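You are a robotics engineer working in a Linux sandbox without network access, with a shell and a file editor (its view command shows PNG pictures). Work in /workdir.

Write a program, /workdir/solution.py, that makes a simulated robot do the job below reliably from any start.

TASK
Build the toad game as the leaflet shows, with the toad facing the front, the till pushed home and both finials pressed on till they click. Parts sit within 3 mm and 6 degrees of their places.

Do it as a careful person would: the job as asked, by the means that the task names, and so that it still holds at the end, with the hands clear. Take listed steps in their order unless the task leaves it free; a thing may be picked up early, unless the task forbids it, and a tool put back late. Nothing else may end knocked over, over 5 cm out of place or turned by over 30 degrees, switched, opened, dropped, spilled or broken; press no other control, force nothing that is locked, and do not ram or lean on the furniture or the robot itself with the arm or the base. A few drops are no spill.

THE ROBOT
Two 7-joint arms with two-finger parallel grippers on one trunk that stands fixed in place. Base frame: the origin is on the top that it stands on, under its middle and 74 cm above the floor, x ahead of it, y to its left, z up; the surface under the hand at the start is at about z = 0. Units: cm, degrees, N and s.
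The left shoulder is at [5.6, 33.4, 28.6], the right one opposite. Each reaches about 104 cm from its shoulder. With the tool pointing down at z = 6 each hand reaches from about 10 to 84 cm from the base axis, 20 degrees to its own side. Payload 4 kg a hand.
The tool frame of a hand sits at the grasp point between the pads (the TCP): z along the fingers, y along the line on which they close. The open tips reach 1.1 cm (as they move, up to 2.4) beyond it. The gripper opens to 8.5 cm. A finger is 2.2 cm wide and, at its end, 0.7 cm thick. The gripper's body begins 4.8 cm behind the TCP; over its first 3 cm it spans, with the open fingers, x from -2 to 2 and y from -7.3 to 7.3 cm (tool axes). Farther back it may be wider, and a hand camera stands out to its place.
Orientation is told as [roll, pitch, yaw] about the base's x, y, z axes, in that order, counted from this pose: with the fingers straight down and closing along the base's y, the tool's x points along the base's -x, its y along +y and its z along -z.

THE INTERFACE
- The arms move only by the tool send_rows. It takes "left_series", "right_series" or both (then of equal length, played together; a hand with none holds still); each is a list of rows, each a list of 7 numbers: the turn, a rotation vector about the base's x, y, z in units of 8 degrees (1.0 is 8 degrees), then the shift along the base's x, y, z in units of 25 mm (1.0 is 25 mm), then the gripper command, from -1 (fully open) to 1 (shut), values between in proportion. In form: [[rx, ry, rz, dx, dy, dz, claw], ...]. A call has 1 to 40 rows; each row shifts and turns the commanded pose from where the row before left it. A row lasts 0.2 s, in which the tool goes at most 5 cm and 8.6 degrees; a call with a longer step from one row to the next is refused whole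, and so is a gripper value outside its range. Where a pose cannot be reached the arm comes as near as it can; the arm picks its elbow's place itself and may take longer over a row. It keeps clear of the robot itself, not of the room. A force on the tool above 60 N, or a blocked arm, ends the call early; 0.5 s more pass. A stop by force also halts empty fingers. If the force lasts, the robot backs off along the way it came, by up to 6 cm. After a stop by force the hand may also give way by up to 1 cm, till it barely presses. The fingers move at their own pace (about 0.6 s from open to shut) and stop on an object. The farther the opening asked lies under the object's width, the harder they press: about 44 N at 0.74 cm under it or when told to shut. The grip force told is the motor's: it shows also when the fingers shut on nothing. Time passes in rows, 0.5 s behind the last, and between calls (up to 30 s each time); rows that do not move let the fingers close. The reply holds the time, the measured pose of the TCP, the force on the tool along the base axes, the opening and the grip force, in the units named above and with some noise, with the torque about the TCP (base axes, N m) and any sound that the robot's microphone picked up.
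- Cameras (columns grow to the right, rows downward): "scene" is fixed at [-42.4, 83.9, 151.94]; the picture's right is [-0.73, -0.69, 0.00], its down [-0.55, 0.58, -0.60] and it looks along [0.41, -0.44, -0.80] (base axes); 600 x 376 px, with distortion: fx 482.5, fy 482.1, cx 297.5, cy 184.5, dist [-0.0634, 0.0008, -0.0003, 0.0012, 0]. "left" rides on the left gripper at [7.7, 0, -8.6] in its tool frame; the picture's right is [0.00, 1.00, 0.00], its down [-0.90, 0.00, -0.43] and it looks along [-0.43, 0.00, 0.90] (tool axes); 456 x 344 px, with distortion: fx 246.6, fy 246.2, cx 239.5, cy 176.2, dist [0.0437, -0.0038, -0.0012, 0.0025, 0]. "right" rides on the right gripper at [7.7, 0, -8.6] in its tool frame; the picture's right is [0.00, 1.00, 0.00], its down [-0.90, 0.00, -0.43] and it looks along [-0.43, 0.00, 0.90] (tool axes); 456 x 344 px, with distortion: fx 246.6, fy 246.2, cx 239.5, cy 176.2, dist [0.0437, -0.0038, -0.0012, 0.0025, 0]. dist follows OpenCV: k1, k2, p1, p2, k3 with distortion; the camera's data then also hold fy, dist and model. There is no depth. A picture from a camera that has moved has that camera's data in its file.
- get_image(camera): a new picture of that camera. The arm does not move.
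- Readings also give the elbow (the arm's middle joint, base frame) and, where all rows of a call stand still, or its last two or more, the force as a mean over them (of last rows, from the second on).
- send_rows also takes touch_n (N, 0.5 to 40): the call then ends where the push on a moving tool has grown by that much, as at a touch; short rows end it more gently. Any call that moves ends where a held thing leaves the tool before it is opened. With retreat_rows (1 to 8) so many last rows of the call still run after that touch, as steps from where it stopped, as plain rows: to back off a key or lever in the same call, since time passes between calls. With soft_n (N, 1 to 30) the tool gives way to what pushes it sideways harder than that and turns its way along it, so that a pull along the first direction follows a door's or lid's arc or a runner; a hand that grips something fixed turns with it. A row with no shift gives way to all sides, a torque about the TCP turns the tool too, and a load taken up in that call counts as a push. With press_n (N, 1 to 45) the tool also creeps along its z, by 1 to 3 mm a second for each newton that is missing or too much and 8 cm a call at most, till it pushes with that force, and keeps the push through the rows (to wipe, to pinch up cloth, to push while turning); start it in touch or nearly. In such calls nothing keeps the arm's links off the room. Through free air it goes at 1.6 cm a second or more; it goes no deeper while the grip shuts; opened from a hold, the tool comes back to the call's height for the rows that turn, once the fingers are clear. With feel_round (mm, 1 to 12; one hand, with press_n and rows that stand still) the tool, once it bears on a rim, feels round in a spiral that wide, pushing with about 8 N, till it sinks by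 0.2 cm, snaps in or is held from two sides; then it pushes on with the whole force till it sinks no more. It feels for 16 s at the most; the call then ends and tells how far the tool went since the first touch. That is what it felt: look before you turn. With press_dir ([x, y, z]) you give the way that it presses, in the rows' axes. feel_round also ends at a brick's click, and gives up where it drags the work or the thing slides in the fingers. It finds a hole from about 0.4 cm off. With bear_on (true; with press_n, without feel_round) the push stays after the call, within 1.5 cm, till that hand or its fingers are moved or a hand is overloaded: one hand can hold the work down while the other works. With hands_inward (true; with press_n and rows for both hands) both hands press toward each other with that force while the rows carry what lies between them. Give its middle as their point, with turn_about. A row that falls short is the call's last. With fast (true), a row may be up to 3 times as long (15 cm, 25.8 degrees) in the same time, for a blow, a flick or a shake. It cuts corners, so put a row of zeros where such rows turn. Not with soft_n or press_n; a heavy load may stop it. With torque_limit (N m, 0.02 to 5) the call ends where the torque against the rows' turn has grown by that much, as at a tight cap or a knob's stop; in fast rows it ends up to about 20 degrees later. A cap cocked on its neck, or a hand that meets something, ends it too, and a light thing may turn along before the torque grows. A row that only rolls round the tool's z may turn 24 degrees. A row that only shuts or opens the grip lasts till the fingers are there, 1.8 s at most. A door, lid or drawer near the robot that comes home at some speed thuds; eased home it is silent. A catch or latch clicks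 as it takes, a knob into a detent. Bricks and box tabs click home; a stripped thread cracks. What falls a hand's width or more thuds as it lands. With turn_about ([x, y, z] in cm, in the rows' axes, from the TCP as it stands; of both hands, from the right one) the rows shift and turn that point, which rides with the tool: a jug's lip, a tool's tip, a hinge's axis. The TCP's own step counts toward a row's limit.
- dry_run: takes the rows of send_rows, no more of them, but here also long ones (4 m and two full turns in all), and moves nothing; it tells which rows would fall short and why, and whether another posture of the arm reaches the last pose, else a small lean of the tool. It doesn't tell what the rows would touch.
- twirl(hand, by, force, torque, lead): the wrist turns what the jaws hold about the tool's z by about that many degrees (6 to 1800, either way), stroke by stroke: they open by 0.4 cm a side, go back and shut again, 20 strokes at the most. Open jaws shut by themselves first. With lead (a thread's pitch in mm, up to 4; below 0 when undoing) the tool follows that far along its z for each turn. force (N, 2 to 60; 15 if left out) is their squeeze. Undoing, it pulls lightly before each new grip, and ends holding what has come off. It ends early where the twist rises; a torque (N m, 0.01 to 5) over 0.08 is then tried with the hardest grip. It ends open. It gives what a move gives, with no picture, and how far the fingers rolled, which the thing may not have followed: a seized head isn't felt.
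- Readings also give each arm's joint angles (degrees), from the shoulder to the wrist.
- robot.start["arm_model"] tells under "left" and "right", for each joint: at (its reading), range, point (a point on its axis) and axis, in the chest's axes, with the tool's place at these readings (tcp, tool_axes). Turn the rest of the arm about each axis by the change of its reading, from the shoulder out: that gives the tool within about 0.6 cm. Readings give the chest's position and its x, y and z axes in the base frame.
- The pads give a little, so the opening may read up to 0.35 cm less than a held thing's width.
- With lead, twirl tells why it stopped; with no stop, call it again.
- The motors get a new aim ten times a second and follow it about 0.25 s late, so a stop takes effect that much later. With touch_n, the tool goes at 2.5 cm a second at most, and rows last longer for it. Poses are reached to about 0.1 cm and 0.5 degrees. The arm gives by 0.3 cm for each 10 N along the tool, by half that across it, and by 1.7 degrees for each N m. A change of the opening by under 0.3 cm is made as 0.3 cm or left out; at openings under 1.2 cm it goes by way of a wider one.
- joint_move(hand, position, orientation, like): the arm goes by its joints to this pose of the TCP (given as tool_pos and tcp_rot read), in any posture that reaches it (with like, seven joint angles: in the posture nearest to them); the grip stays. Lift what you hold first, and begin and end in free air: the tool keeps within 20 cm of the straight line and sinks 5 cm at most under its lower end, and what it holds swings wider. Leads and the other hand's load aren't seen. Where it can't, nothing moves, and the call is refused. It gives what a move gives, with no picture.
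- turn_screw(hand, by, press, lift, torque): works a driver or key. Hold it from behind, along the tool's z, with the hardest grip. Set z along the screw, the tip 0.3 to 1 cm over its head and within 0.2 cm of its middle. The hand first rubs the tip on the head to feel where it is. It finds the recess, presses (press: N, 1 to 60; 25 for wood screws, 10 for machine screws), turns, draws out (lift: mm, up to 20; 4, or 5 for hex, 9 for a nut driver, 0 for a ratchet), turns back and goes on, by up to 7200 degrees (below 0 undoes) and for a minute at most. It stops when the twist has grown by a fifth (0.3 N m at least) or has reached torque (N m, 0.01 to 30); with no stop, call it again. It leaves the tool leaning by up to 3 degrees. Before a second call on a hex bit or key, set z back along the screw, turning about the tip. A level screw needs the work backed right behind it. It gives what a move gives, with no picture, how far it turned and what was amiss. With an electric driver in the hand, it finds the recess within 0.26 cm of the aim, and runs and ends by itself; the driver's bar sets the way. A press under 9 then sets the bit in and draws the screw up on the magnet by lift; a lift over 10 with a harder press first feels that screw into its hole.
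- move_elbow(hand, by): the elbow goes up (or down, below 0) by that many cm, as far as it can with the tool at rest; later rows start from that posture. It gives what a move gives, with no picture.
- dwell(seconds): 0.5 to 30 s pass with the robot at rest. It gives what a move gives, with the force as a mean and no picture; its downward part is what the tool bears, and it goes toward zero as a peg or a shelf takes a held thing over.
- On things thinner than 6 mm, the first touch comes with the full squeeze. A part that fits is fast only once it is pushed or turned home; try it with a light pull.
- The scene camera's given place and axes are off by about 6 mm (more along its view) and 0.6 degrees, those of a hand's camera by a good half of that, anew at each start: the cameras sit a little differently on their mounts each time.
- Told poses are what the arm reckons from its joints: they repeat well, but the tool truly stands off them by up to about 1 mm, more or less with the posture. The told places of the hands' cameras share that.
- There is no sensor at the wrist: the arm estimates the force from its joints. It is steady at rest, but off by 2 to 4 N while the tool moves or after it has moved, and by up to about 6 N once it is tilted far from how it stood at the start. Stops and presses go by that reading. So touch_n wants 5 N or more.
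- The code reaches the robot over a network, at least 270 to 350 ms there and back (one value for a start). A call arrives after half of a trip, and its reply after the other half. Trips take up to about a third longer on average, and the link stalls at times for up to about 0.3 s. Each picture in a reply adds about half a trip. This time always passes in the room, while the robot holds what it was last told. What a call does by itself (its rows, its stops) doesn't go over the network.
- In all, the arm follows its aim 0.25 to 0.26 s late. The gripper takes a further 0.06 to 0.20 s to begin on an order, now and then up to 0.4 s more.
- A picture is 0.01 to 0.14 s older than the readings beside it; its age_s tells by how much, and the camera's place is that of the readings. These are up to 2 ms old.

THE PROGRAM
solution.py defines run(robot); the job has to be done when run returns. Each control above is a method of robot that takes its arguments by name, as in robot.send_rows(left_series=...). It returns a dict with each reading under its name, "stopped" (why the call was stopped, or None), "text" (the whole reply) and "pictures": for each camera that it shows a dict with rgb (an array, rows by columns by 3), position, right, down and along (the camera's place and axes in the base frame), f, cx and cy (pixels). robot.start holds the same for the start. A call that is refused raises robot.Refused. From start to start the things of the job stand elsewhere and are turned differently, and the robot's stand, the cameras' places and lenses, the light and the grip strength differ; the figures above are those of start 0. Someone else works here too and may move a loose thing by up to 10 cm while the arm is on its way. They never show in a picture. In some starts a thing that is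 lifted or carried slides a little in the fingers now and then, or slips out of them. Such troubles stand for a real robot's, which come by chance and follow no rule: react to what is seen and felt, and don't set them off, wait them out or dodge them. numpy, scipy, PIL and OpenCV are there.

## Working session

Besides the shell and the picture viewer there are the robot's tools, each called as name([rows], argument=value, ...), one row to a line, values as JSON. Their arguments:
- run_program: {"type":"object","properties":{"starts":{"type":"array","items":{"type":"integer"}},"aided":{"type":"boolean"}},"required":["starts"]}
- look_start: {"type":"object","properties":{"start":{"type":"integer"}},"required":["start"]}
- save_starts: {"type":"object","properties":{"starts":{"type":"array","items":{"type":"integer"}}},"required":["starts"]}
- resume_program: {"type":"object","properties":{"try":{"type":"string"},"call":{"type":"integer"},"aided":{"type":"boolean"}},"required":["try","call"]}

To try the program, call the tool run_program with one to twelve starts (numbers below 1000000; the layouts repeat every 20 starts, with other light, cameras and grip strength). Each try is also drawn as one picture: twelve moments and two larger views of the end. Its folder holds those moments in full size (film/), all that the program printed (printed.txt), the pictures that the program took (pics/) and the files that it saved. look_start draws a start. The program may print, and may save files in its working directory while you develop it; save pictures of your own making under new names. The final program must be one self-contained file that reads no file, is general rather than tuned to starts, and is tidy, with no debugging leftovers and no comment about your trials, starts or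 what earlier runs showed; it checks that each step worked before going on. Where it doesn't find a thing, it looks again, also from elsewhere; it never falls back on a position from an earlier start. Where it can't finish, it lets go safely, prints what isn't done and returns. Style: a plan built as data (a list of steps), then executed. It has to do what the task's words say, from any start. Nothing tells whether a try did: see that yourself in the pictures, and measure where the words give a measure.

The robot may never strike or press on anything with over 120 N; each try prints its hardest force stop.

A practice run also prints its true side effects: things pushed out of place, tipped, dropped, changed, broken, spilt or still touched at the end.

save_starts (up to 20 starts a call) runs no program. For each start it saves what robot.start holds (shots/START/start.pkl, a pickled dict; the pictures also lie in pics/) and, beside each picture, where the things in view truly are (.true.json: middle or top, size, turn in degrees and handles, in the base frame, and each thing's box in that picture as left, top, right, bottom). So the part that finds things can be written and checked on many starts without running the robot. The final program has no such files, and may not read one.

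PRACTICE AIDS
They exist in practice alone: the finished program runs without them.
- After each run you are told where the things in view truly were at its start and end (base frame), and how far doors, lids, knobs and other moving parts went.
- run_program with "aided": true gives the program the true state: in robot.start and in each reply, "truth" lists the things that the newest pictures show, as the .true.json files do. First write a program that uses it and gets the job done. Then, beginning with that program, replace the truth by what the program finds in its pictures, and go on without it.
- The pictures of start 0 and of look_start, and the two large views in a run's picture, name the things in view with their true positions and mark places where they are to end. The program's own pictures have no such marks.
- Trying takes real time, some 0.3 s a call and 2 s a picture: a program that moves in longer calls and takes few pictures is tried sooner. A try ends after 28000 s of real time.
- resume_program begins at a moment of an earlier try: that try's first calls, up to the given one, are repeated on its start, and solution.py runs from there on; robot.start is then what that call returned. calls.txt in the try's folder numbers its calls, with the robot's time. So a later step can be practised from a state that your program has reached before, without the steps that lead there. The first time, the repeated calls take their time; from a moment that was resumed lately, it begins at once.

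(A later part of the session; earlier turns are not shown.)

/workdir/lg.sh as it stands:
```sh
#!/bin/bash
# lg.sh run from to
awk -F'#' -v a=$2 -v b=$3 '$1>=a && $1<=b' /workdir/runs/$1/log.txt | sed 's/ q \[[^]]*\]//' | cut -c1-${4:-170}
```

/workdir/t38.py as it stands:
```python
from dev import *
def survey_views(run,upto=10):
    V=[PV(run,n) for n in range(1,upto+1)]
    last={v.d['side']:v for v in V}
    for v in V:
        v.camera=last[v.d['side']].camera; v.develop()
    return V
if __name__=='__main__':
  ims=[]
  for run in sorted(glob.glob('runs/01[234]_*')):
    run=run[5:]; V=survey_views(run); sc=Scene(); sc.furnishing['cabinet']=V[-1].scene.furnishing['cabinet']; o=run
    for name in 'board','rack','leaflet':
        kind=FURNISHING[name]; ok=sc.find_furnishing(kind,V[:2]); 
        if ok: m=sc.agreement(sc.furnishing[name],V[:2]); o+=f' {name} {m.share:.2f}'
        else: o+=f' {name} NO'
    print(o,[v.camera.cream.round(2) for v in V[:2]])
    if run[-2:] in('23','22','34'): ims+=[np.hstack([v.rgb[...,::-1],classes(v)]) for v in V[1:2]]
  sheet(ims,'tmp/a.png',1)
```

```bash
cd /workdir && ./lg.sh 014_start21 100 330 150
```

```text
100#47 r deliver<advance 4 [36.94 13.68 24.04] e [0.04 -0.04 -0.04] 0.0 F [0 1 1] g 5.25 
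102#48 r set_fingers<deliver 1 [36.94 13.68 23.99] e [0.02 -0.02 0.03] 0.5 F [0 1 1] g 8.53 
102#49 LOOK 14 r deliver<advance 
102#49    measure cabinet track_cabinet<inspect [0.00 -0.01 -0.05] sup 0.91
102#49    advance ======== toad True (1.1s)
108#50 r transit<pick_up 13 [42.91 -10.56 20.05] e [0.08 0.00 -0.05] 0.7 F [-1 0 1] g 8.53 
109#51 r transit<pick_up 3 [43.00 -10.55 10.96] e [-0.01 -0.01 0.13] 0.3 F [0 2 3] g 8.53 
109#52 LOOK 15 r pick_up<fetch 
109#52    measure mill refine<confirm [0.17 0.03 -0.48] sup 0.72
111#53 r set_fingers<pick_up 1 [43.01 -10.54 11.00] e [-0.02 -0.01 0.02] 0.3 F [0 2 2] g 7.05 
113#54 r close_in<pick_up 4 [43.24 -10.50 5.23] e [-0.09 -0.02 0.01] 0.4 F [1 0 1] g 7.05 
114#55 r close_in<pick_up 2 [43.19 -10.51 5.27] e [-0.04 -0.01 -0.03] 0.4 F [1 1 3] g 7.05 
115#56 r close_in<pick_up 2 [43.11 -10.48 5.20] e [0.04 -0.04 0.04] 0.4 F [2 1 2] g 7.05 
117#57 r close_in<pick_up 2 [43.14 -10.49 5.28] e [0.01 -0.03 -0.04] 0.4 F [1 1 1] g 7.05 
118#58 r feel<pick_up 5 [43.18 -10.55 3.05] e [-0.03 0.03 0.04] 0.4 F [0 1 2] g 7.05 
120#59 r set_fingers<pick_up 1 [43.14 -10.51 3.11] e [0.03 -0.03 -0.04] 0.4 F [0 1 2] g 5.39 
122#60 r pick_up<fetch 4 [43.15 -10.50 5.61] e [0.00 -0.02 -0.02] 0.4 F [0 0 -0] g 5.39 
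123#61 r pick_up<fetch 4 [43.18 -10.52 10.61] e [-0.03 0.01 -0.01] 0.4 F [1 -1 1] g 5.39 
128#62 r transit<set_in 18 [37.44 6.54 21.98] e [-0.04 -0.02 0.02] 0.5 F [-1 0 1] g 5.39 
129#63 r transit<set_in 1 [37.37 6.45 19.64] e [0.03 0.07 0.07] 0.5 F [0 0 1] g 5.39 
129#64 LOOK 16 r sight<set_in true-est [-0.07 0.02 -0.07] tilt 45/0.4 yaw 4.0/3.2
129#64    measure cabinet track_cabinet<sight [0.00 -0.01 0.04] sup 1.03
131#65 r set_in<deliver 3 [37.39 7.09 12.64] e [-0.02 0.00 0.00] 0.5 F [-0 -0 1] g 5.39 
134#66 r feel<set_in 6 [37.40 7.17 10.85] e [-0.03 -0.08 -0.51] 0.5 F [0 1 2] g 5.39 TOUCH
135#67 r feel<set_in 2 [37.40 7.16 10.85] e [-0.03 -0.07 -0.51] 0.5 F [-0 1 2] g 5.39 TOUCH
135#67    short_by 0.84 0.82 0.86 
136#68 r set_in<deliver 1 [37.40 7.16 11.31] e [0.00 0.00 -0.11] 0.2 F [-0 1 2] g 5.39 
136#69 LOOK 17 r sight<set_in true-est [-0.08 -0.01 0.29] tilt 45/0.3 yaw 4.0/3.7
136#69    measure cabinet track_cabinet<sight [-0.00 0.02 0.03] sup 1.00
138#70 r close_in<set_in 1 [37.47 6.50 11.19] e [-0.06 0.03 0.01] 0.4 F [-0 1 0] g 5.39 
139#71 r close_in<set_in 2 [37.45 6.47 11.20] e [-0.04 0.06 0.00] 0.5 F [-0 0 1] g 5.39 
140#72 r close_in<set_in 2 [37.35 6.54 11.20] e [0.06 -0.01 0.00] 0.5 F [0 1 2] g 5.39 
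142#73 r close_in<set_in 2 [37.42 6.55 11.14] e [-0.01 -0.02 0.06] 0.5 F [-1 2 2] g 5.39 
143#74 r feel<set_in 5 [37.38 6.59 10.00] e [0.03 -0.06 -0.58] 0.5 F [-1 2 2] g 5.37 TOUCH
145#75 r feel<set_in 2 [37.41 6.61 9.97] e [-0.00 -0.08 -0.55] 0.3 F [0 1 3] g 5.37 TOUCH
145#75    short_by 0.15 0.14 0.16 
145#75    short_by 0.15 0.14 0.16 
146#76 r set_fingers<release 1 [37.39 6.51 10.01] e [0.02 0.10 -0.04] 0.1 F [1 1 2] g 7.05 
148#77 r deliver<advance 4 [37.40 6.53 12.99] e [0.00 0.03 0.00] 0.1 F [-0 1 2] g 7.05 
150#78 r deliver<advance 4 [37.38 6.47 24.06] e [0.02 0.08 -0.06] 0.1 F [0 2 2] g 7.05 
151#79 r set_fingers<deliver 1 [37.39 6.47 24.02] e [0.00 0.04 0.01] 0.1 F [0 1 2] g 8.53 
151#80 LOOK 18 r deliver<advance 
151#80    measure cabinet track_cabinet<inspect [0.02 -0.00 0.01] sup 1.00
151#80    advance ======== mill True (2.8s)
158#81 r transit<pick_up 13 [37.62 -18.06 13.48] e [0.01 -0.04 -0.03] 0.3 F [-1 2 1] g 8.53 
158#82 LOOK 19 r pick_up<fetch 
158#82    measure bridge refine<confirm [0.10 0.01 -0.09] sup 0.88
160#83 r set_fingers<pick_up 1 [37.66 -18.07 13.45] e [-0.04 -0.01 0.01] 0.3 F [-0 1 1] g 2.99 
161#84 r close_in<pick_up 4 [37.69 -18.10 7.58] e [0.04 0.00 -0.01] 0.2 F [-0 1 2] g 2.96 
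163#85 r feel<pick_up 5 [37.73 -18.05 5.46] e [-0.00 -0.05 -0.01] 0.3 F [-1 1 1] g 2.96 
164#86 r set_fingers<pick_up 1 [37.73 -18.04 5.46] e [-0.00 -0.03 -0.01] 0.3 F [-1 1 1] g 1.39 
166#87 r pick_up<fetch 4 [37.75 -18.07 7.97] e [-0.02 0.01 -0.01] 0.3 F [0 1 0] g 1.39 
168#88 r pick_up<fetch 4 [37.74 -18.11 12.96] e [-0.00 0.05 0.00] 0.3 F [-0 1 -0] g 1.39 
175#89 r transit<set_in 30 [31.47 6.69 23.91] e [-0.06 -0.11 0.09] 0.4 F [0 0 -0] g 1.39 
176#90 r transit<set_in 1 [31.44 6.58 23.15] e [-0.03 0.00 0.01] 0.4 F [0 2 0] g 1.39 
176#91 LOOK 20 r sight<set_in true-est [-0.05 0.12 -0.01] tilt 1/0.3 yaw -177.0/3.2
176#91    measure cabinet track_cabinet<sight [-0.02 -0.06 0.05] sup 0.99
178#92 r set_in<deliver 3 [31.36 7.19 13.24] e [-0.00 -0.08 0.02] 0.4 F [0 2 1] g 1.39 
180#93 r feel<set_in 6 [31.39 7.10 11.65] e [-0.03 0.01 -0.69] 0.4 F [-0 -1 1] g 1.39 TOUCH
182#94 r feel<set_in 2 [31.42 7.10 11.65] e [-0.06 0.01 -0.69] 0.1 F [-0 -0 1] g 1.39 TOUCH
182#94    short_by 0.59 0.59 0.59 
183#95 r set_in<deliver 1 [31.43 7.12 11.97] e [-0.01 -0.02 0.03] 0.0 F [0 0 0] g 1.39 
183#96 LOOK 21 r sight<set_in true-est [-0.07 0.07 0.02] tilt 1/0.0 yaw -176.0/3.6
183#96    measure cabinet track_cabinet<sight [0.01 -0.03 -0.10] sup 0.84
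184#97 r close_in<set_in 1 [31.39 6.50 12.01] e [0.01 -0.01 -0.01] 0.2 F [1 -0 1] g 1.39 
186#98 r close_in<set_in 2 [31.37 6.47 11.95] e [0.03 0.02 0.05] 0.3 F [0 0 1] g 1.39 
187#99 r close_in<set_in 2 [31.38 6.47 12.06] e [0.02 0.02 -0.06] 0.3 F [1 1 0] g 1.39 
188#100 r close_in<set_in 2 [31.41 6.54 12.02] e [-0.01 -0.05 -0.02] 0.3 F [1 -0 1] g 1.39 
190#101 r feel<set_in 4 [31.38 6.50 11.62] e [0.02 -0.01 -0.97] 0.3 F [0 -0 3] g 1.39 TOUCH
191#102 r feel<set_in 3 [31.41 6.51 11.05] e [-0.01 -0.02 -0.40] 0.2 F [-0 0 3] g 1.39 TOUCH
193#103 r feel<set_in 2 [31.39 6.51 11.05] e [0.01 -0.02 -0.40] 0.2 F [-1 1 2] g 1.39 TOUCH
193#103    short_by -0.00 -0.00 0.00 
193#103    short_by -0.00 -0.00 0.00 
195#104 r set_fingers<release 1 [31.40 6.51 11.04] e [-0.01 0.00 0.01] 0.0 F [-0 1 2] g 3.04 
196#105 r deliver<advance 4 [31.42 6.51 14.07] e [-0.02 0.00 -0.03] 0.0 F [-2 1 0] g 3.04 
198#106 r deliver<advance 3 [31.40 6.54 24.02] e [0.01 -0.03 -0.02] 0.1 F [0 -0 0] g 3.04 
200#107 r set_fingers<deliver 1 [31.42 6.53 23.93] e [-0.02 -0.01 0.08] 0.0 F [0 -0 0] g 8.53 
200#108 LOOK 22 r deliver<advance 
200#108    measure cabinet track_cabinet<inspect [0.03 -0.00 0.04] sup 0.97
200#108    advance ======== left bridge True (3.2s)
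207#109 r transit<pick_up 25 [37.91 -23.29 13.44] e [0.12 -0.06 0.01] 0.1 F [-0 0 1] g 8.53 
207#110 LOOK 23 r pick_up<fetch 
207#110    measure bridge refine<confirm [0.03 0.06 0.75] sup 0.96
209#111 r set_fingers<pick_up 1 [37.96 -23.24 13.46] e [0.01 -0.08 -0.02] 0.1 F [-0 1 1] g 2.96 
211#112 r close_in<pick_up 4 [37.98 -23.27 7.56] e [0.08 -0.02 0.01] 0.4 F [-1 1 1] g 2.96 
212#113 r close_in<pick_up 2 [38.03 -23.27 7.60] e [0.03 -0.02 -0.03] 0.3 F [1 0 1] g 2.96 
213#114 r close_in<pick_up 2 [38.04 -23.28 7.59] e [0.02 -0.01 -0.02] 0.3 F [0 1 2] g 2.96 
214#115 r close_in<pick_up 2 [38.04 -23.29 7.57] e [0.02 0.00 0.00] 0.3 F [0 0 2] g 2.96 
216#116 r feel<pick_up 5 [38.06 -23.26 5.43] e [-0.00 -0.03 0.02] 0.4 F [-0 2 3] g 2.96 
218#117 r set_fingers<pick_up 1 [38.07 -23.24 5.46] e [-0.01 -0.03 -0.02] 0.3 F [-1 2 2] g 1.39 
219#118 r pick_up<fetch 4 [38.04 -23.28 7.99] e [0.02 0.02 -0.04] 0.3 F [0 -0 0] g 1.39 
221#119 r pick_up<fetch 4 [38.09 -23.32 12.99] e [-0.04 0.05 -0.02] 0.3 F [1 2 -0] g 1.39 
228#120 r transit<set_in 30 [43.31 7.24 23.94] e [0.08 -0.03 0.06] 0.3 F [0 -0 1] g 1.39 
229#121 r transit<set_in 1 [43.35 7.20 23.20] e [0.04 0.01 -0.04] 0.4 F [2 1 1] g 1.39 
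229#122 LOOK 24 r sight<set_in true-est [-0.04 0.09 0.04] tilt 1/0.1 yaw -177.0/-176.9
229#122    measure cabinet track_cabinet<sight [-0.05 0.03 -0.04] sup 1.02
231#123 r set_in<deliver 3 [43.29 7.87 13.30] e [0.02 -0.04 -0.04] 0.4 F [0 1 1] g 1.39 
233#124 r feel<set_in 6 [43.29 7.86 11.69] e [0.02 -0.03 -0.73] 0.3 F [0 0 2] g 1.39 TOUCH
235#125 r feel<set_in 2 [43.33 7.89 11.68] e [-0.02 -0.06 -0.72] 0.4 F [-0 1 1] g 1.39 TOUCH
235#125    short_by 0.62 0.62 0.62 
236#126 r set_in<deliver 1 [43.24 7.85 11.97] e [0.09 0.04 0.06] 0.6 F [-0 1 1] g 1.39 
236#127 LOOK 25 r sight<set_in true-est [-0.04 0.04 -0.11] tilt 1/0.1 yaw -177.0/-176.4
236#127    measure cabinet track_cabinet<sight [-0.01 -0.02 0.02] sup 0.96
238#128 r close_in<set_in 1 [43.36 7.12 12.04] e [-0.02 0.10 -0.01] 0.7 F [1 1 2] g 1.39 
239#129 r close_in<set_in 2 [43.25 7.27 12.00] e [0.09 -0.05 0.03] 0.2 F [-0 0 -1] g 1.39 
240#130 r close_in<set_in 2 [43.37 7.25 12.02] e [-0.03 -0.03 0.01] 0.3 F [-0 -0 1] g 1.39 
242#131 r close_in<set_in 2 [43.36 7.23 12.03] e [-0.02 -0.01 0.00] 0.3 F [1 1 0] g 1.39 
243#132 r feel<set_in 4 [43.39 7.25 11.59] e [-0.05 -0.03 -0.91] 0.3 F [1 0 2] g 1.39 TOUCH
244#133 r feel<set_in 3 [43.35 7.23 11.04] e [-0.01 -0.01 -0.36] 0.3 F [2 0 7] g 1.39 
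244#133    short_by -0.04 -0.05 -0.03 
244#133    short_by -0.04 -0.05 -0.03 
246#134 r set_fingers<release 1 [43.34 7.24 11.03] e [0.01 -0.01 0.01] 0.1 F [0 1 2] g 3.04 
248#135 r deliver<advance 4 [43.22 7.21 13.71] e [0.12 0.03 0.32] 0.1 F [-0 0 1] g 3.04 
249#136 r deliver<advance 1 [43.38 7.28 14.01] e [-0.04 -0.04 0.03] 0.0 F [0 1 2] g 3.04 
250#137 r deliver<advance 3 [43.38 7.26 24.08] e [-0.02 -0.00 -0.08] 0.0 F [0 1 2] g 3.04 
252#138 r set_fingers<deliver 1 [43.39 7.26 24.05] e [-0.02 -0.00 -0.01] 0.0 F [0 1 2] g 8.53 
252#139 LOOK 26 r deliver<advance 
252#139    measure cabinet track_cabinet<inspect [0.00 0.02 -0.01] sup 1.01
252#139    advance ======== right bridge True (1.9s)
265#141 r transit<park 50 [32.93 -50.11 36.05] e [0.07 0.11 -0.05] 0.4 F [0 0 1] g 8.53 
268#142 l transit<pick_up 13 [37.77 39.58 14.03] e [-0.04 0.07 0.02] 0.1 F [-2 -0 0] g 8.53 
268#143 LOOK 27 l pick_up<fetch 
268#143    gone side wall False [0.39 0.77] 
268#143    measure back wall refine<confirm [-0.07 -0.05 0.10] sup 0.83
271#144 l set_fingers<pick_up 1 [37.76 39.58 13.99] e [-0.01 0.04 0.05] 0.2 F [-2 1 -0] g 2.35 
273#145 l close_in<pick_up 2 [37.71 39.60 12.13] e [-0.05 0.01 -0.01] 0.1 F [-1 1 -1] g 2.35 
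276#146 l feel<pick_up 13 [37.66 39.67 6.06] e [-0.00 -0.06 -0.01] 0.1 F [-1 1 -1] g 2.35 
278#147 l set_fingers<pick_up 1 [37.66 39.67 6.08] e [-0.00 -0.03 -0.03] 0.1 F [-1 1 1] g 0.81 
279#148 l pick_up<fetch 4 [37.70 39.68 8.53] e [-0.04 -0.03 0.04] 0.1 F [-1 1 -3] g 0.81 
281#149 l pick_up<fetch 4 [37.67 39.63 13.58] e [0.01 0.04 -0.03] 0.1 F [-2 0 -2] g 0.81 
281#150 LOOK 28 l pick_up<fetch true-est [0.13 0.12 0.05] tilt 0/0.0 yaw 0.0/0.2
281#150    held back wall moved [0.04 -0.01 0.28] [0.0 0.8 -0.0] sup 0.67 true-est [0.13 0.10 -0.24] tilt 0/0.7 yaw 0.0/0.3 (0.6s)
285#151 l transit<slide_down 12 [40.42 19.17 25.91] e [-0.01 0.01 0.09] 0.4 F [-0 1 -1] g 0.81 
286#152 l transit<slide_down 1 [40.37 19.25 24.01] e [0.04 -0.07 -0.00] 0.3 F [-1 1 0] g 0.81 
286#153 LOOK 29 l sight<slide_down true-est [0.09 0.13 -0.23] tilt 1/0.3 yaw 4.0/3.5
286#153    measure cabinet track_cabinet<sight [0.07 0.15 0.17] sup 0.87
286#153    held back wall moved [-0.00 0.00 -0.01] [0.1 0.2 0.1] sup 0.74 true-est [0.13 0.09 -0.21] tilt 1/0.2 yaw 4.0/3.6 (0.5s)
289#154 l feel<thread 5 [40.48 19.36 21.56] e [-0.01 -0.02 0.03] 0.5 F [-1 -0 -1] g 0.81 
289#155 LOOK 30 l sight<thread true-est [0.08 0.10 -0.28] tilt 1/0.1 yaw 4.0/4.1
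289#155    measure cabinet track_cabinet<sight [0.02 0.04 -0.02] sup 0.82
289#155    held back wall moved [0.00 -0.01 -0.00] [0.0 -0.0 0.0] sup 0.74 true-est [0.10 0.14 -0.22] tilt 1/0.2 yaw 4.0/4.0 (0.5s)
292#156 l thread<<genexpr> 1 [40.51 19.38 20.87] e [-0.02 0.00 0.02] 0.4 F [-1 0 -2] g 0.81 
300#157 l thread<<genexpr> 40 [40.48 19.39 19.69] e [0.00 0.11 -0.00] 0.2 F [-1 -2 -0] g 0.81 
302#158 l feel<thread 3 [40.48 19.39 18.88] e [0.01 -0.01 0.01] 0.3 F [-0 -2 -0] g 0.81 
302#159 LOOK 31 l sight<thread true-est [0.09 0.05 -0.25] tilt 1/0.2 yaw 4.0/3.8
302#159    measure cabinet track_cabinet<sight [-0.01 -0.03 -0.06] sup 0.78
302#159    held back wall moved [0.04 -0.00 0.01] [0.0 0.4 0.1] sup 0.71 true-est [0.08 0.03 -0.25] tilt 1/0.3 yaw 4.0/3.7 (0.6s)
302#159    short_by 6.39 6.36 6.42 
307#160 l feel<slide_down 15 [40.40 19.38 12.33] e [0.05 -0.03 -0.65] 0.3 F [-1 -0 0] g 0.81 TOUCH
308#161 l feel<slide_down 2 [40.45 19.40 12.29] e [0.00 -0.05 -0.61] 0.0 F [-1 -0 -1] g 0.81 TOUCH
308#162 LOOK 32 l sight<slide_down true-est [-0.02 0.07 -0.24] tilt 0/0.0 yaw 4.0/3.5
308#162    measure cabinet track_cabinet<sight [-0.01 -0.01 0.02] sup 0.69
308#162    held back wall moved [0.04 0.00 -0.38] [0.0 -1.9 -0.1] sup 0.56 true-est [-0.02 0.06 0.13] tilt 0/2.0 yaw 4.0/3.6 (0.5s)
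308#162    short_by 0.19 -0.13 0.51 
311#163 l set_fingers<release 1 [40.49 19.51 12.29] e [-0.04 -0.11 0.00] 0.0 F [-0 0 -0] g 2.41 
312#164 l deliver<advance 4 [40.50 19.47 15.29] e [-0.03 -0.02 0.00] 0.1 F [-2 0 -0] g 2.41 
314#165 l deliver<advance 3 [40.49 19.42 24.06] e [-0.01 0.04 -0.06] 0.0 F [-0 -1 -1] g 2.41 
316#166 l set_fingers<deliver 1 [40.47 19.43 24.01] e [0.02 0.01 0.02] 0.0 F [-0 1 -2] g 8.53 
316#167 LOOK 33 l deliver<advance 
316#167    measure cabinet track_cabinet<inspect [0.03 0.03 0.06] sup 0.79
316#167    advance ======== back wall True (4.1s)
319#168 l transit<pick_up 4 [35.74 28.59 19.99] e [0.05 0.04 0.01] 0.6 F [-0 -1 -1] g 8.53 
320#169 l transit<pick_up 2 [35.79 28.55 13.61] e [-0.00 0.08 0.04] 0.7 F [-1 0 0] g 8.53 
320#170 LOOK 34 l pick_up<fetch 
320#170    measure side wall refine<confirm [-0.07 -0.05 0.34] sup 0.50
323#171 l set_fingers<pick_up 1 [35.74 28.59 13.59] e [0.05 -0.00 0.04] 0.6 F [-1 1 -1] g 2.41 
324#172 l close_in<pick_up 2 [35.80 28.59 11.47] e [-0.08 -0.00 -0.05] 0.5 F [-0 1 -1] g 2.41 
325#173 l close_in<pick_up 2 [35.77 28.61 11.42] e [-0.05 -0.02 -0.00] 0.5 F [-1 1 0] g 2.41 
329#174 l feel<pick_up 12 [35.72 28.59 5.61] e [-0.00 -0.00 0.04] 0.5 F [0 1 -0] g 2.41 
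330#175 l set_fingers<pick_up 1 [35.72 28.58 5.61] e [-0.00 0.01 0.02] 0.4 F [-0 1 -0] g 0.81 
```

```bash
cd /workdir && grep -h -E "press_on" runs/014_start21/log.txt runs/014_start36/log.txt | sed 's/ q \[[^]]*\]//' | cut -c1-200 | head -30; grep -h -E "push_home" runs/014_start{21,34,36}/log.txt | sed 's/ q \[[^]]*\]//' | cut -c1-200
```

```text
511#270 r set_fingers<press_on 1 [26.73 18.42 22.62] e [0.01 -0.03 0.04] 0.3 F [0 0 0] g 0.0 
514#271 r feel<press_on 6 [26.76 18.38 20.77] e [-0.02 -0.00 -0.50] 0.3 F [0 1 2] g 0.0 TOUCH
515#272 r feel<press_on 2 [26.74 18.41 20.74] e [-0.00 -0.03 -0.47] 0.5 F [1 1 8] g 0.0 
517#273 r press<press_on 6 press_n=25 [26.72 18.38 20.60] e [0.02 0.03 0.14] 0.2 F [-1 -6 25] g 0.0  heard: snap
518#274 r press<press_on 2 [26.71 18.36 20.62] e [0.01 0.03 1.10] 0.2 F [1 -2 11] g 0.0 
519#275 r press_on<advance 2 [26.72 18.35 21.18] e [0.02 0.03 0.49] 0.2 F [0 1 2] g 0.0 
520#276 r press_on<advance 1 [26.77 18.41 21.75] e [-0.03 -0.03 -0.08] 0.2 F [1 2 0] g 0.0 
572#309 r set_fingers<press_on 1 [46.48 19.86 22.67] e [-0.00 0.00 -0.02] 0.6 F [-0 1 2] g 0.0 
574#310 r feel<press_on 6 [46.50 19.94 20.79] e [-0.01 -0.08 -0.52] 0.3 F [-0 0 4] g 0.0 TOUCH
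575#311 r feel<press_on 2 [46.48 19.84 20.76] e [0.01 0.02 -0.49] 0.2 F [0 1 8] g 0.0 
577#312 r press<press_on 6 press_n=25 [46.45 19.90 20.62] e [0.03 -0.06 0.14] 0.6 F [-3 -3 25] g 0.0  heard: snap
578#313 r press<press_on 2 [46.43 19.87 20.63] e [0.04 -0.00 1.11] 0.3 F [-3 -1 14] g 0.0 
580#314 r press_on<advance 2 [46.50 19.78 20.66] e [-0.01 0.08 1.01] 0.9 F [0 0 2] g 0.0 
581#315 r press_on<advance 2 [46.48 19.87 21.72] e [0.01 -0.01 -0.05] 0.5 F [-0 1 1] g 0.0 
540#290 r set_fingers<press_on 1 [38.70 -6.01 22.66] e [0.02 -0.01 0.01] 0.2 F [-1 0 2] g 0.0 
542#291 r feel<press_on 6 [38.72 -6.00 20.77] e [0.01 -0.04 -0.50] 0.2 F [0 2 3] g 0.0 TOUCH
543#292 r feel<press_on 2 [38.74 -6.02 20.77] e [-0.01 -0.02 -0.50] 0.4 F [0 2 3] g 0.0 TOUCH
545#293 r press<press_on 6 press_n=25 [38.70 -6.02 20.60] e [0.04 0.00 0.17] 0.1 F [-6 -3 25] g 0.0  heard: snap
546#294 r press<press_on 2 [38.69 -6.04 20.63] e [0.03 0.01 1.10] 0.1 F [-1 1 6] g 0.0 
548#295 r press_on<advance 2 [38.75 -5.98 21.54] e [-0.02 -0.06 0.13] 0.4 F [-0 2 1] g 0.0 
587#322 r set_fingers<press_on 1 [18.98 -5.95 22.63] e [-0.01 0.02 0.01] 0.2 F [-0 2 3] g 0.0 
589#323 r feel<press_on 6 [19.01 -5.85 20.77] e [-0.05 -0.06 -0.50] 0.2 F [-2 1 2] g 0.0 TOUCH
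590#324 r feel<press_on 2 [19.00 -5.84 20.76] e [-0.04 -0.07 -0.49] 0.2 F [-0 0 3] g 0.0 TOUCH
592#325 r press<press_on 6 press_n=25 [19.07 -5.68 20.67] e [-0.07 -0.16 0.09] 0.4 F [-0 -1 24] g 0.0 
594#326 r press<press_on 2 [19.02 -5.85 20.79] e [0.02 0.09 0.97] 0.3 F [0 2 4] g 0.0 
595#327 r press_on<advance 1 [18.89 -6.02 21.63] e [0.07 0.11 0.04] 0.3 F [-0 1 2] g 0.0 
596#328 r feel<press_on 4 [19.05 -5.89 20.76] e [-0.09 -0.02 -0.49] 0.3 F [-1 0 3] g 0.0 TOUCH
598#329 r feel<press_on 2 [18.99 -5.86 20.75] e [-0.03 -0.05 -0.48] 0.4 F [-1 1 4] g 0.0 TOUCH
600#330 r press<press_on 6 press_n=45 [18.98 -5.85 20.58] e [0.01 -0.01 0.17] 0.4 F [-2 -8 45] g 0.0  heard: snap
601#331 r press<press_on 2 [18.99 -5.84 20.63] e [-0.01 -0.01 1.68] 0.2 F [0 2 4] g 0.0 
643#349 r push_home<advance 20 [38.44 -3.95 4.67] e [-0.00 0.06 0.05] 0.6 F [0 2 1] g 0.0 
647#350 r push_home<advance 12 [38.23 -1.39 4.74] e [-0.02 0.39 -0.02] 0.8 F [1 -5 3] g 0.0 
648#351 r push_home<advance 2 [38.35 -2.54 4.70] e [-0.00 -0.35 0.04] 0.5 F [0 1 1] g 0.0 
649#352 r push_home<advance 1 [38.32 -2.91 4.70] e [0.03 0.02 0.04] 0.3 F [0 1 1] g 0.0 
651#353 r push_home<advance 6 [38.35 -2.95 24.05] e [-0.02 0.05 -0.05] 0.2 F [1 0 0] g 0.0 
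776#402 r push_home<advance 21 [26.89 13.25 4.60] e [-0.03 0.04 0.12] 0.4 F [-0 -2 1] g 0.0 
780#403 r push_home<advance 12 [27.60 10.80 4.75] e [0.01 -0.31 -0.03] 0.4 F [-1 3 -0] g 0.0 
781#404 r push_home<advance 2 [27.22 11.92 4.75] e [-0.01 0.33 0.00] 0.3 F [-1 -2 1] g 0.0 
782#405 r push_home<advance 1 [27.26 12.37 4.78] e [-0.05 -0.12 -0.03] 0.2 F [-1 -2 0] g 0.0 
784#406 r push_home<advance 6 [27.22 12.31 24.03] e [0.02 -0.00 -0.03] 0.2 F [1 -2 -1] g 0.0 
709#386 r push_home<advance 21 [28.96 17.18 4.69] e [-0.01 0.03 0.03] 0.1 F [-0 2 2] g 0.0 
712#387 r push_home<advance 12 [28.90 14.64 4.74] e [0.04 -0.33 -0.02] 0.3 F [-0 6 2] g 0.0 
714#388 r push_home<advance 2 [28.97 15.78 4.78] e [-0.06 0.36 -0.04] 0.4 F [-0 1 1] g 0.0 
715#389 r push_home<advance 1 [28.89 16.27 4.68] e [0.02 -0.13 0.06] 0.4 F [-1 0 2] g 0.0 
717#390 r push_home<advance 6 [28.89 16.24 23.86] e [0.01 -0.04 0.14] 0.3 F [-0 1 2] g 0.0 
```

```bash
cd /workdir && ./lg.sh 014_start21 330 400 150; cat t37.py t45.py
```

```text
330#175 l set_fingers<pick_up 1 [35.72 28.58 5.61] e [-0.00 0.01 0.02] 0.4 F [-0 1 -0] g 0.81 
332#176 l pick_up<fetch 4 [35.74 28.57 8.14] e [-0.02 0.01 -0.02] 0.4 F [1 -0 -2] g 0.81 
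333#177 l pick_up<fetch 4 [35.66 28.56 13.13] e [0.07 0.02 -0.00] 0.4 F [-1 0 -2] g 0.81 
333#178 LOOK 35 l pick_up<fetch true-est [0.14 0.13 0.03] tilt 0/0.2 yaw 1.0/1.0
333#178    held side wall moved [0.01 -0.00 0.28] [-0.0 0.7 0.0] sup 0.38 true-est [0.15 0.13 -0.24] tilt 0/0.5 yaw 1.0/1.0 (0.6s)
339#179 l transit<slide_down 18 [27.29 12.25 24.01] e [-0.05 -0.07 -0.01] 0.6 F [-1 0 -1] g 0.81 
339#180 LOOK 36 l sight<slide_down true-est [-0.04 -0.02 -0.24] tilt 1/0.6 yaw 94.0/93.9
339#180    measure cabinet track_cabinet<sight [-0.08 0.09 -0.00] sup 0.83
339#180    held side wall moved [-0.01 -0.02 -0.05] [0.0 0.5 0.1] sup 0.96 true-est [-0.06 0.00 -0.22] tilt 1/0.1 yaw 94.0/93.8 (0.6s)
342#181 l feel<thread 6 [27.16 12.30 21.15] e [0.01 -0.01 -0.05] 0.1 F [-1 0 -0] g 0.81 
342#182 LOOK 37 l sight<thread true-est [0.01 0.04 -0.26] tilt 1/0.1 yaw 94.0/93.7
342#182    measure cabinet track_cabinet<sight [-0.01 -0.02 -0.01] sup 0.80
342#182    held side wall moved [0.03 0.01 -0.04] [-0.0 -0.8 -0.0] sup 1.02 true-est [-0.04 0.04 -0.24] tilt 1/0.7 yaw 94.0/93.8 (0.6s)
345#183 l thread<<genexpr> 1 [27.16 12.18 20.38] e [-0.00 0.04 0.00] 0.2 F [-1 2 0] g 0.81 
353#184 l thread<<genexpr> 40 [27.10 12.13 19.17] e [-0.06 0.09 0.01] 0.6 F [2 0 -0] g 0.81 
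355#185 l feel<thread 2 [27.14 12.28 18.28] e [0.02 -0.06 0.10] 0.5 F [0 1 -0] g 0.81 
355#186 LOOK 38 l sight<thread true-est [-0.01 0.04 -0.20] tilt 1/0.3 yaw 94.0/93.9
355#186    measure cabinet track_cabinet<sight [0.00 0.00 0.02] sup 0.79
355#186    held side wall moved [0.00 -0.00 -0.02] [0.0 -0.6 0.0] sup 0.95 true-est [-0.03 0.06 -0.20] tilt 1/0.7 yaw 94.0/93.9 (0.6s)
355#186    short_by 6.30 6.22 6.41 
358#187 l feel<thread 5 [27.14 12.39 16.18] e [0.00 0.07 -0.09] 0.5 F [-0 -2 2] g 0.81 
358#188 LOOK 39 l sight<thread true-est [-0.03 0.05 -0.09] tilt 0/0.5 yaw 94.0/93.7
358#188    measure cabinet track_cabinet<sight [0.02 -0.03 -0.01] sup 0.76
358#188    held side wall moved [-0.02 0.01 0.00] [-0.0 -0.1 -0.0] sup 0.96 true-est [0.00 0.04 -0.14] tilt 0/0.5 yaw 94.0/93.9 (0.7s)
360#189 l thread<<genexpr> 1 [27.14 12.38 15.42] e [0.01 0.06 -0.03] 0.6 F [1 -3 1] g 0.81 
369#190 l thread<<genexpr> 40 [27.13 12.38 14.09] e [-0.10 0.06 0.10] 0.5 F [2 -3 1] g 0.81 
370#191 l feel<thread 2 [27.14 12.38 13.37] e [0.01 0.06 0.02] 0.6 F [1 -4 1] g 0.81 
370#192 LOOK 40 l sight<thread true-est [-0.00 0.03 -0.10] tilt 0/0.6 yaw 94.0/93.9
370#192    measure cabinet track_cabinet<sight [0.02 0.01 -0.02] sup 0.67
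370#192    held side wall moved [-0.00 -0.00 -0.20] [0.0 -1.4 0.0] sup 0.83 true-est [-0.03 0.04 0.06] tilt 0/1.9 yaw 94.0/93.8 (0.6s)
370#192    short_by 1.56 1.34 1.85 
373#193 l feel<slide_down 5 [27.17 12.40 11.84] e [-0.00 0.04 -0.80] 1.3 F [-0 -2 1] g 0.81 TOUCH
375#194 l feel<slide_down 2 [27.15 12.37 11.81] e [0.02 0.07 -0.77] 0.6 F [1 -2 1] g 0.81 TOUCH
375#195 LOOK 41 l sight<slide_down true-est [-0.01 0.03 -0.01] tilt 0/0.6 yaw 94.0/93.6
375#195    measure cabinet track_cabinet<sight [0.00 -0.00 -0.02] sup 0.49
375#195    held side wall moved [0.01 -0.00 0.05] [-0.0 -1.7 -0.1] sup 0.82 true-est [-0.02 0.03 -0.08] tilt 0/2.2 yaw 94.0/93.8 (0.6s)
375#195    short_by -0.10 -0.35 0.24 
377#196 l set_fingers<release 1 [27.11 12.62 11.78] e [0.04 -0.25 0.03] 0.8 F [-1 1 -1] g 2.35 
379#197 l deliver<advance 4 [27.06 12.52 14.83] e [0.05 0.10 -0.05] 0.1 F [0 1 -2] g 2.35 
380#198 l deliver<advance 3 [26.99 12.63 24.03] e [0.09 -0.06 -0.03] 0.1 F [-1 1 -2] g 2.35 
382#199 l set_fingers<deliver 1 [27.00 12.62 23.98] e [0.04 -0.02 0.04] 0.0 F [-1 2 -2] g 8.53 
382#200 LOOK 42 l deliver<advance 
382#200    measure cabinet track_cabinet<inspect [-0.00 0.02 -0.01] sup 0.71
382#200    advance ======== left side wall True (5.9s)
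386#201 l transit<pick_up 13 [35.78 34.25 19.98] e [-0.04 -0.10 0.02] 0.4 F [-0 -1 -0] g 8.53 
387#202 l transit<pick_up 2 [35.70 34.07 13.66] e [0.04 0.08 -0.01] 0.3 F [-0 1 1] g 8.53 
387#203 LOOK 43 l pick_up<fetch 
387#203    measure side wall refine<confirm [-0.02 -0.05 0.14] sup 0.86
389#204 l set_fingers<pick_up 1 [35.71 34.08 13.68] e [0.01 0.03 -0.03] 0.3 F [-0 1 1] g 2.44 
391#205 l close_in<pick_up 2 [35.72 34.11 11.43] e [-0.01 -0.01 -0.01] 0.4 F [-0 0 0] g 2.44 
392#206 l close_in<pick_up 2 [35.77 34.11 11.43] e [-0.06 -0.01 -0.01] 0.3 F [-1 -0 -2] g 2.44 
393#207 l close_in<pick_up 2 [35.65 34.14 11.42] e [0.06 -0.04 -0.00] 0.3 F [-1 0 -1] g 2.44 
394#208 l close_in<pick_up 2 [35.79 34.09 11.40] e [-0.08 0.01 0.02] 0.3 F [-1 2 -2] g 2.44 
398#209 l feel<pick_up 12 [35.74 34.11 5.61] e [-0.03 -0.01 0.04] 0.3 F [-1 1 -0] g 2.44 
399#210 l set_fingers<pick_up 1 [35.75 34.11 5.63] e [-0.02 -0.00 -0.00] 0.3 F [-1 1 -0] g 0.81 
# presence of parts
from t36 import *
def feats(sc,p,v):
    m=sc.agreement(p,[v])
    pose,f=settle(p,[v],(0.15,0.15,0.05,0,0,3),sc.bodies(p),(3,1.5))
    n=len(outline(p.shape,p.pose,v,v.hand+sc.bodies(p))[0])
    return m.share,m.seen,f.support,n
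def one(e):
    run,n,where,nf,held=e; v=PV(run,n); sc=v.scene; out=[]; rng=np.random.default_rng(n)
    tr=v.d['truth']
    def there(p): return any(p.kind.name in t['name'].replace('toad game','') and length(p.middle-t['centre'])<.6 for t in tr)
    for p in [*sc.loose,*sc.fitted.values()]:
        if there(p) and sc.agreement(p,[v]).seen>.5: out.append((e,p.kind.name,isinstance(p,Fitted),1,*feats(sc,p,v)))
    for st in PLAN:
        if st.name not in sc.fitted and len(sc.fitted)>=PLAN.index(st)-2:
            p=Fitted(st.kind,st.seat,sc.furnishing['cabinet'])
            if not there(p) and sc.agreement(p,[v]).seen>.5: out.append((e,p.kind.name,True,0,*feats(sc,p,v)))
    for q in sc.loose[:]:
        a=rng.uniform(0,6.3); p=Thing(q.kind,shift(7*np.cos(a),7*np.sin(a),0)@q.pose)
        if clearance([Body(*p)],[Body(*o) for o in sc.loose],1)>.5 and sc.ground(p.middle)<1 and sc.agreement(p,[v]).seen>.5: out.append((e,p.kind.name,False,0,*feats(sc,p,v)))
    return out
if __name__=='__main__':
    E=[e for e in IDX if e[2].startswith(('deliver','pick_up','view<views_round','view<explore')) and not e[4] and e[1]>10 and not(e[0].endswith('29') and e[1]>85)]
    print(len(E)); R=sum(Pool(2).map(one,E),[]); pickle.dump(R,open('tmp/gone.pkl','wb'))
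    for fitted in 0,1:
      for k in KINDS:
        o=f'{k:10s} fitted={fitted}'
        for pos,q in (1,(0,3,20)),(0,(80,97,100)):
            S=np.array([r[4:] for r in R if r[1]==k and r[2]==fitted and r[3]==pos])
            if len(S): o+=f' | {"+" if pos else "-"}{len(S):3d} share {np.percentile(S[:,0],q).round(2)} sup {np.percentile(S[:,2],q).round(2)}'
        print(o)
    for w in 1,2,3:
        P=sorted((r[4]+w*r[6],r[1],r[0][:2]) for r in R if r[3]); N=sorted((r[4]+w*r[6],r[1],r[0][:2]) for r in R if not r[3])
        print(w,[(round(float(a),2),b,c) for a,b,c in P[:4]],[(round(float(a),2),b) for a,b,c in N[-4:]])
from t38 import *
from multiprocessing import Pool
def one(run):
    V=survey_views(run); sc=Scene(); sc.furnishing={'cabinet':V[-1].scene.furnishing['cabinet']}; tr=true_scene(int(run.split('start')[1])); t0=time.time()
    for name in 'board','rack','leaflet': sc.find_furnishing(FURNISHING[name],V[:2])
    out=run+' '+' '.join(f'{k[:3]}{length(sc.furnishing[k].middle-t.middle):.1f}' if k in sc.furnishing else k+' NO' for k,t in tr.furnishing.items())
    sets=[([V[1],V[4],V[5]],'rack'),([V[0],V[8],V[9]],'board')] if not run.endswith('23') else [([V[0],V[6],V[7]],'board')]
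    for views,tray in sets: sc.find_parts(views,sc.furnishing[tray].middle)
    for t in tr.loose:
        c=[p for p in sc.loose if p.kind is t.kind and length(p.middle-t.middle)<1.5]
        if not c: out+=f' MISSING {t.kind.name}'; continue
        p=c[0]; e=length(p.middle-t.middle); a=min(apart(p.pose@w,t.pose)[1] for w in t.kind.twins) if t.kind.name!='finial' else abs(slope(p.pose[:3,2])-slope(t.pose[:3,2]))
        if e>.35 or a>3: out+=f' {t.kind.name} {e:.2f}/{a:.0f}'
    return out+f' n={len(sc.loose)} {time.time()-t0:.0f}s'
if __name__=='__main__':
    for o in Pool(2).map(one,[r[5:] for r in sorted(glob.glob('runs/01[234]_*'))]): print(o)
```

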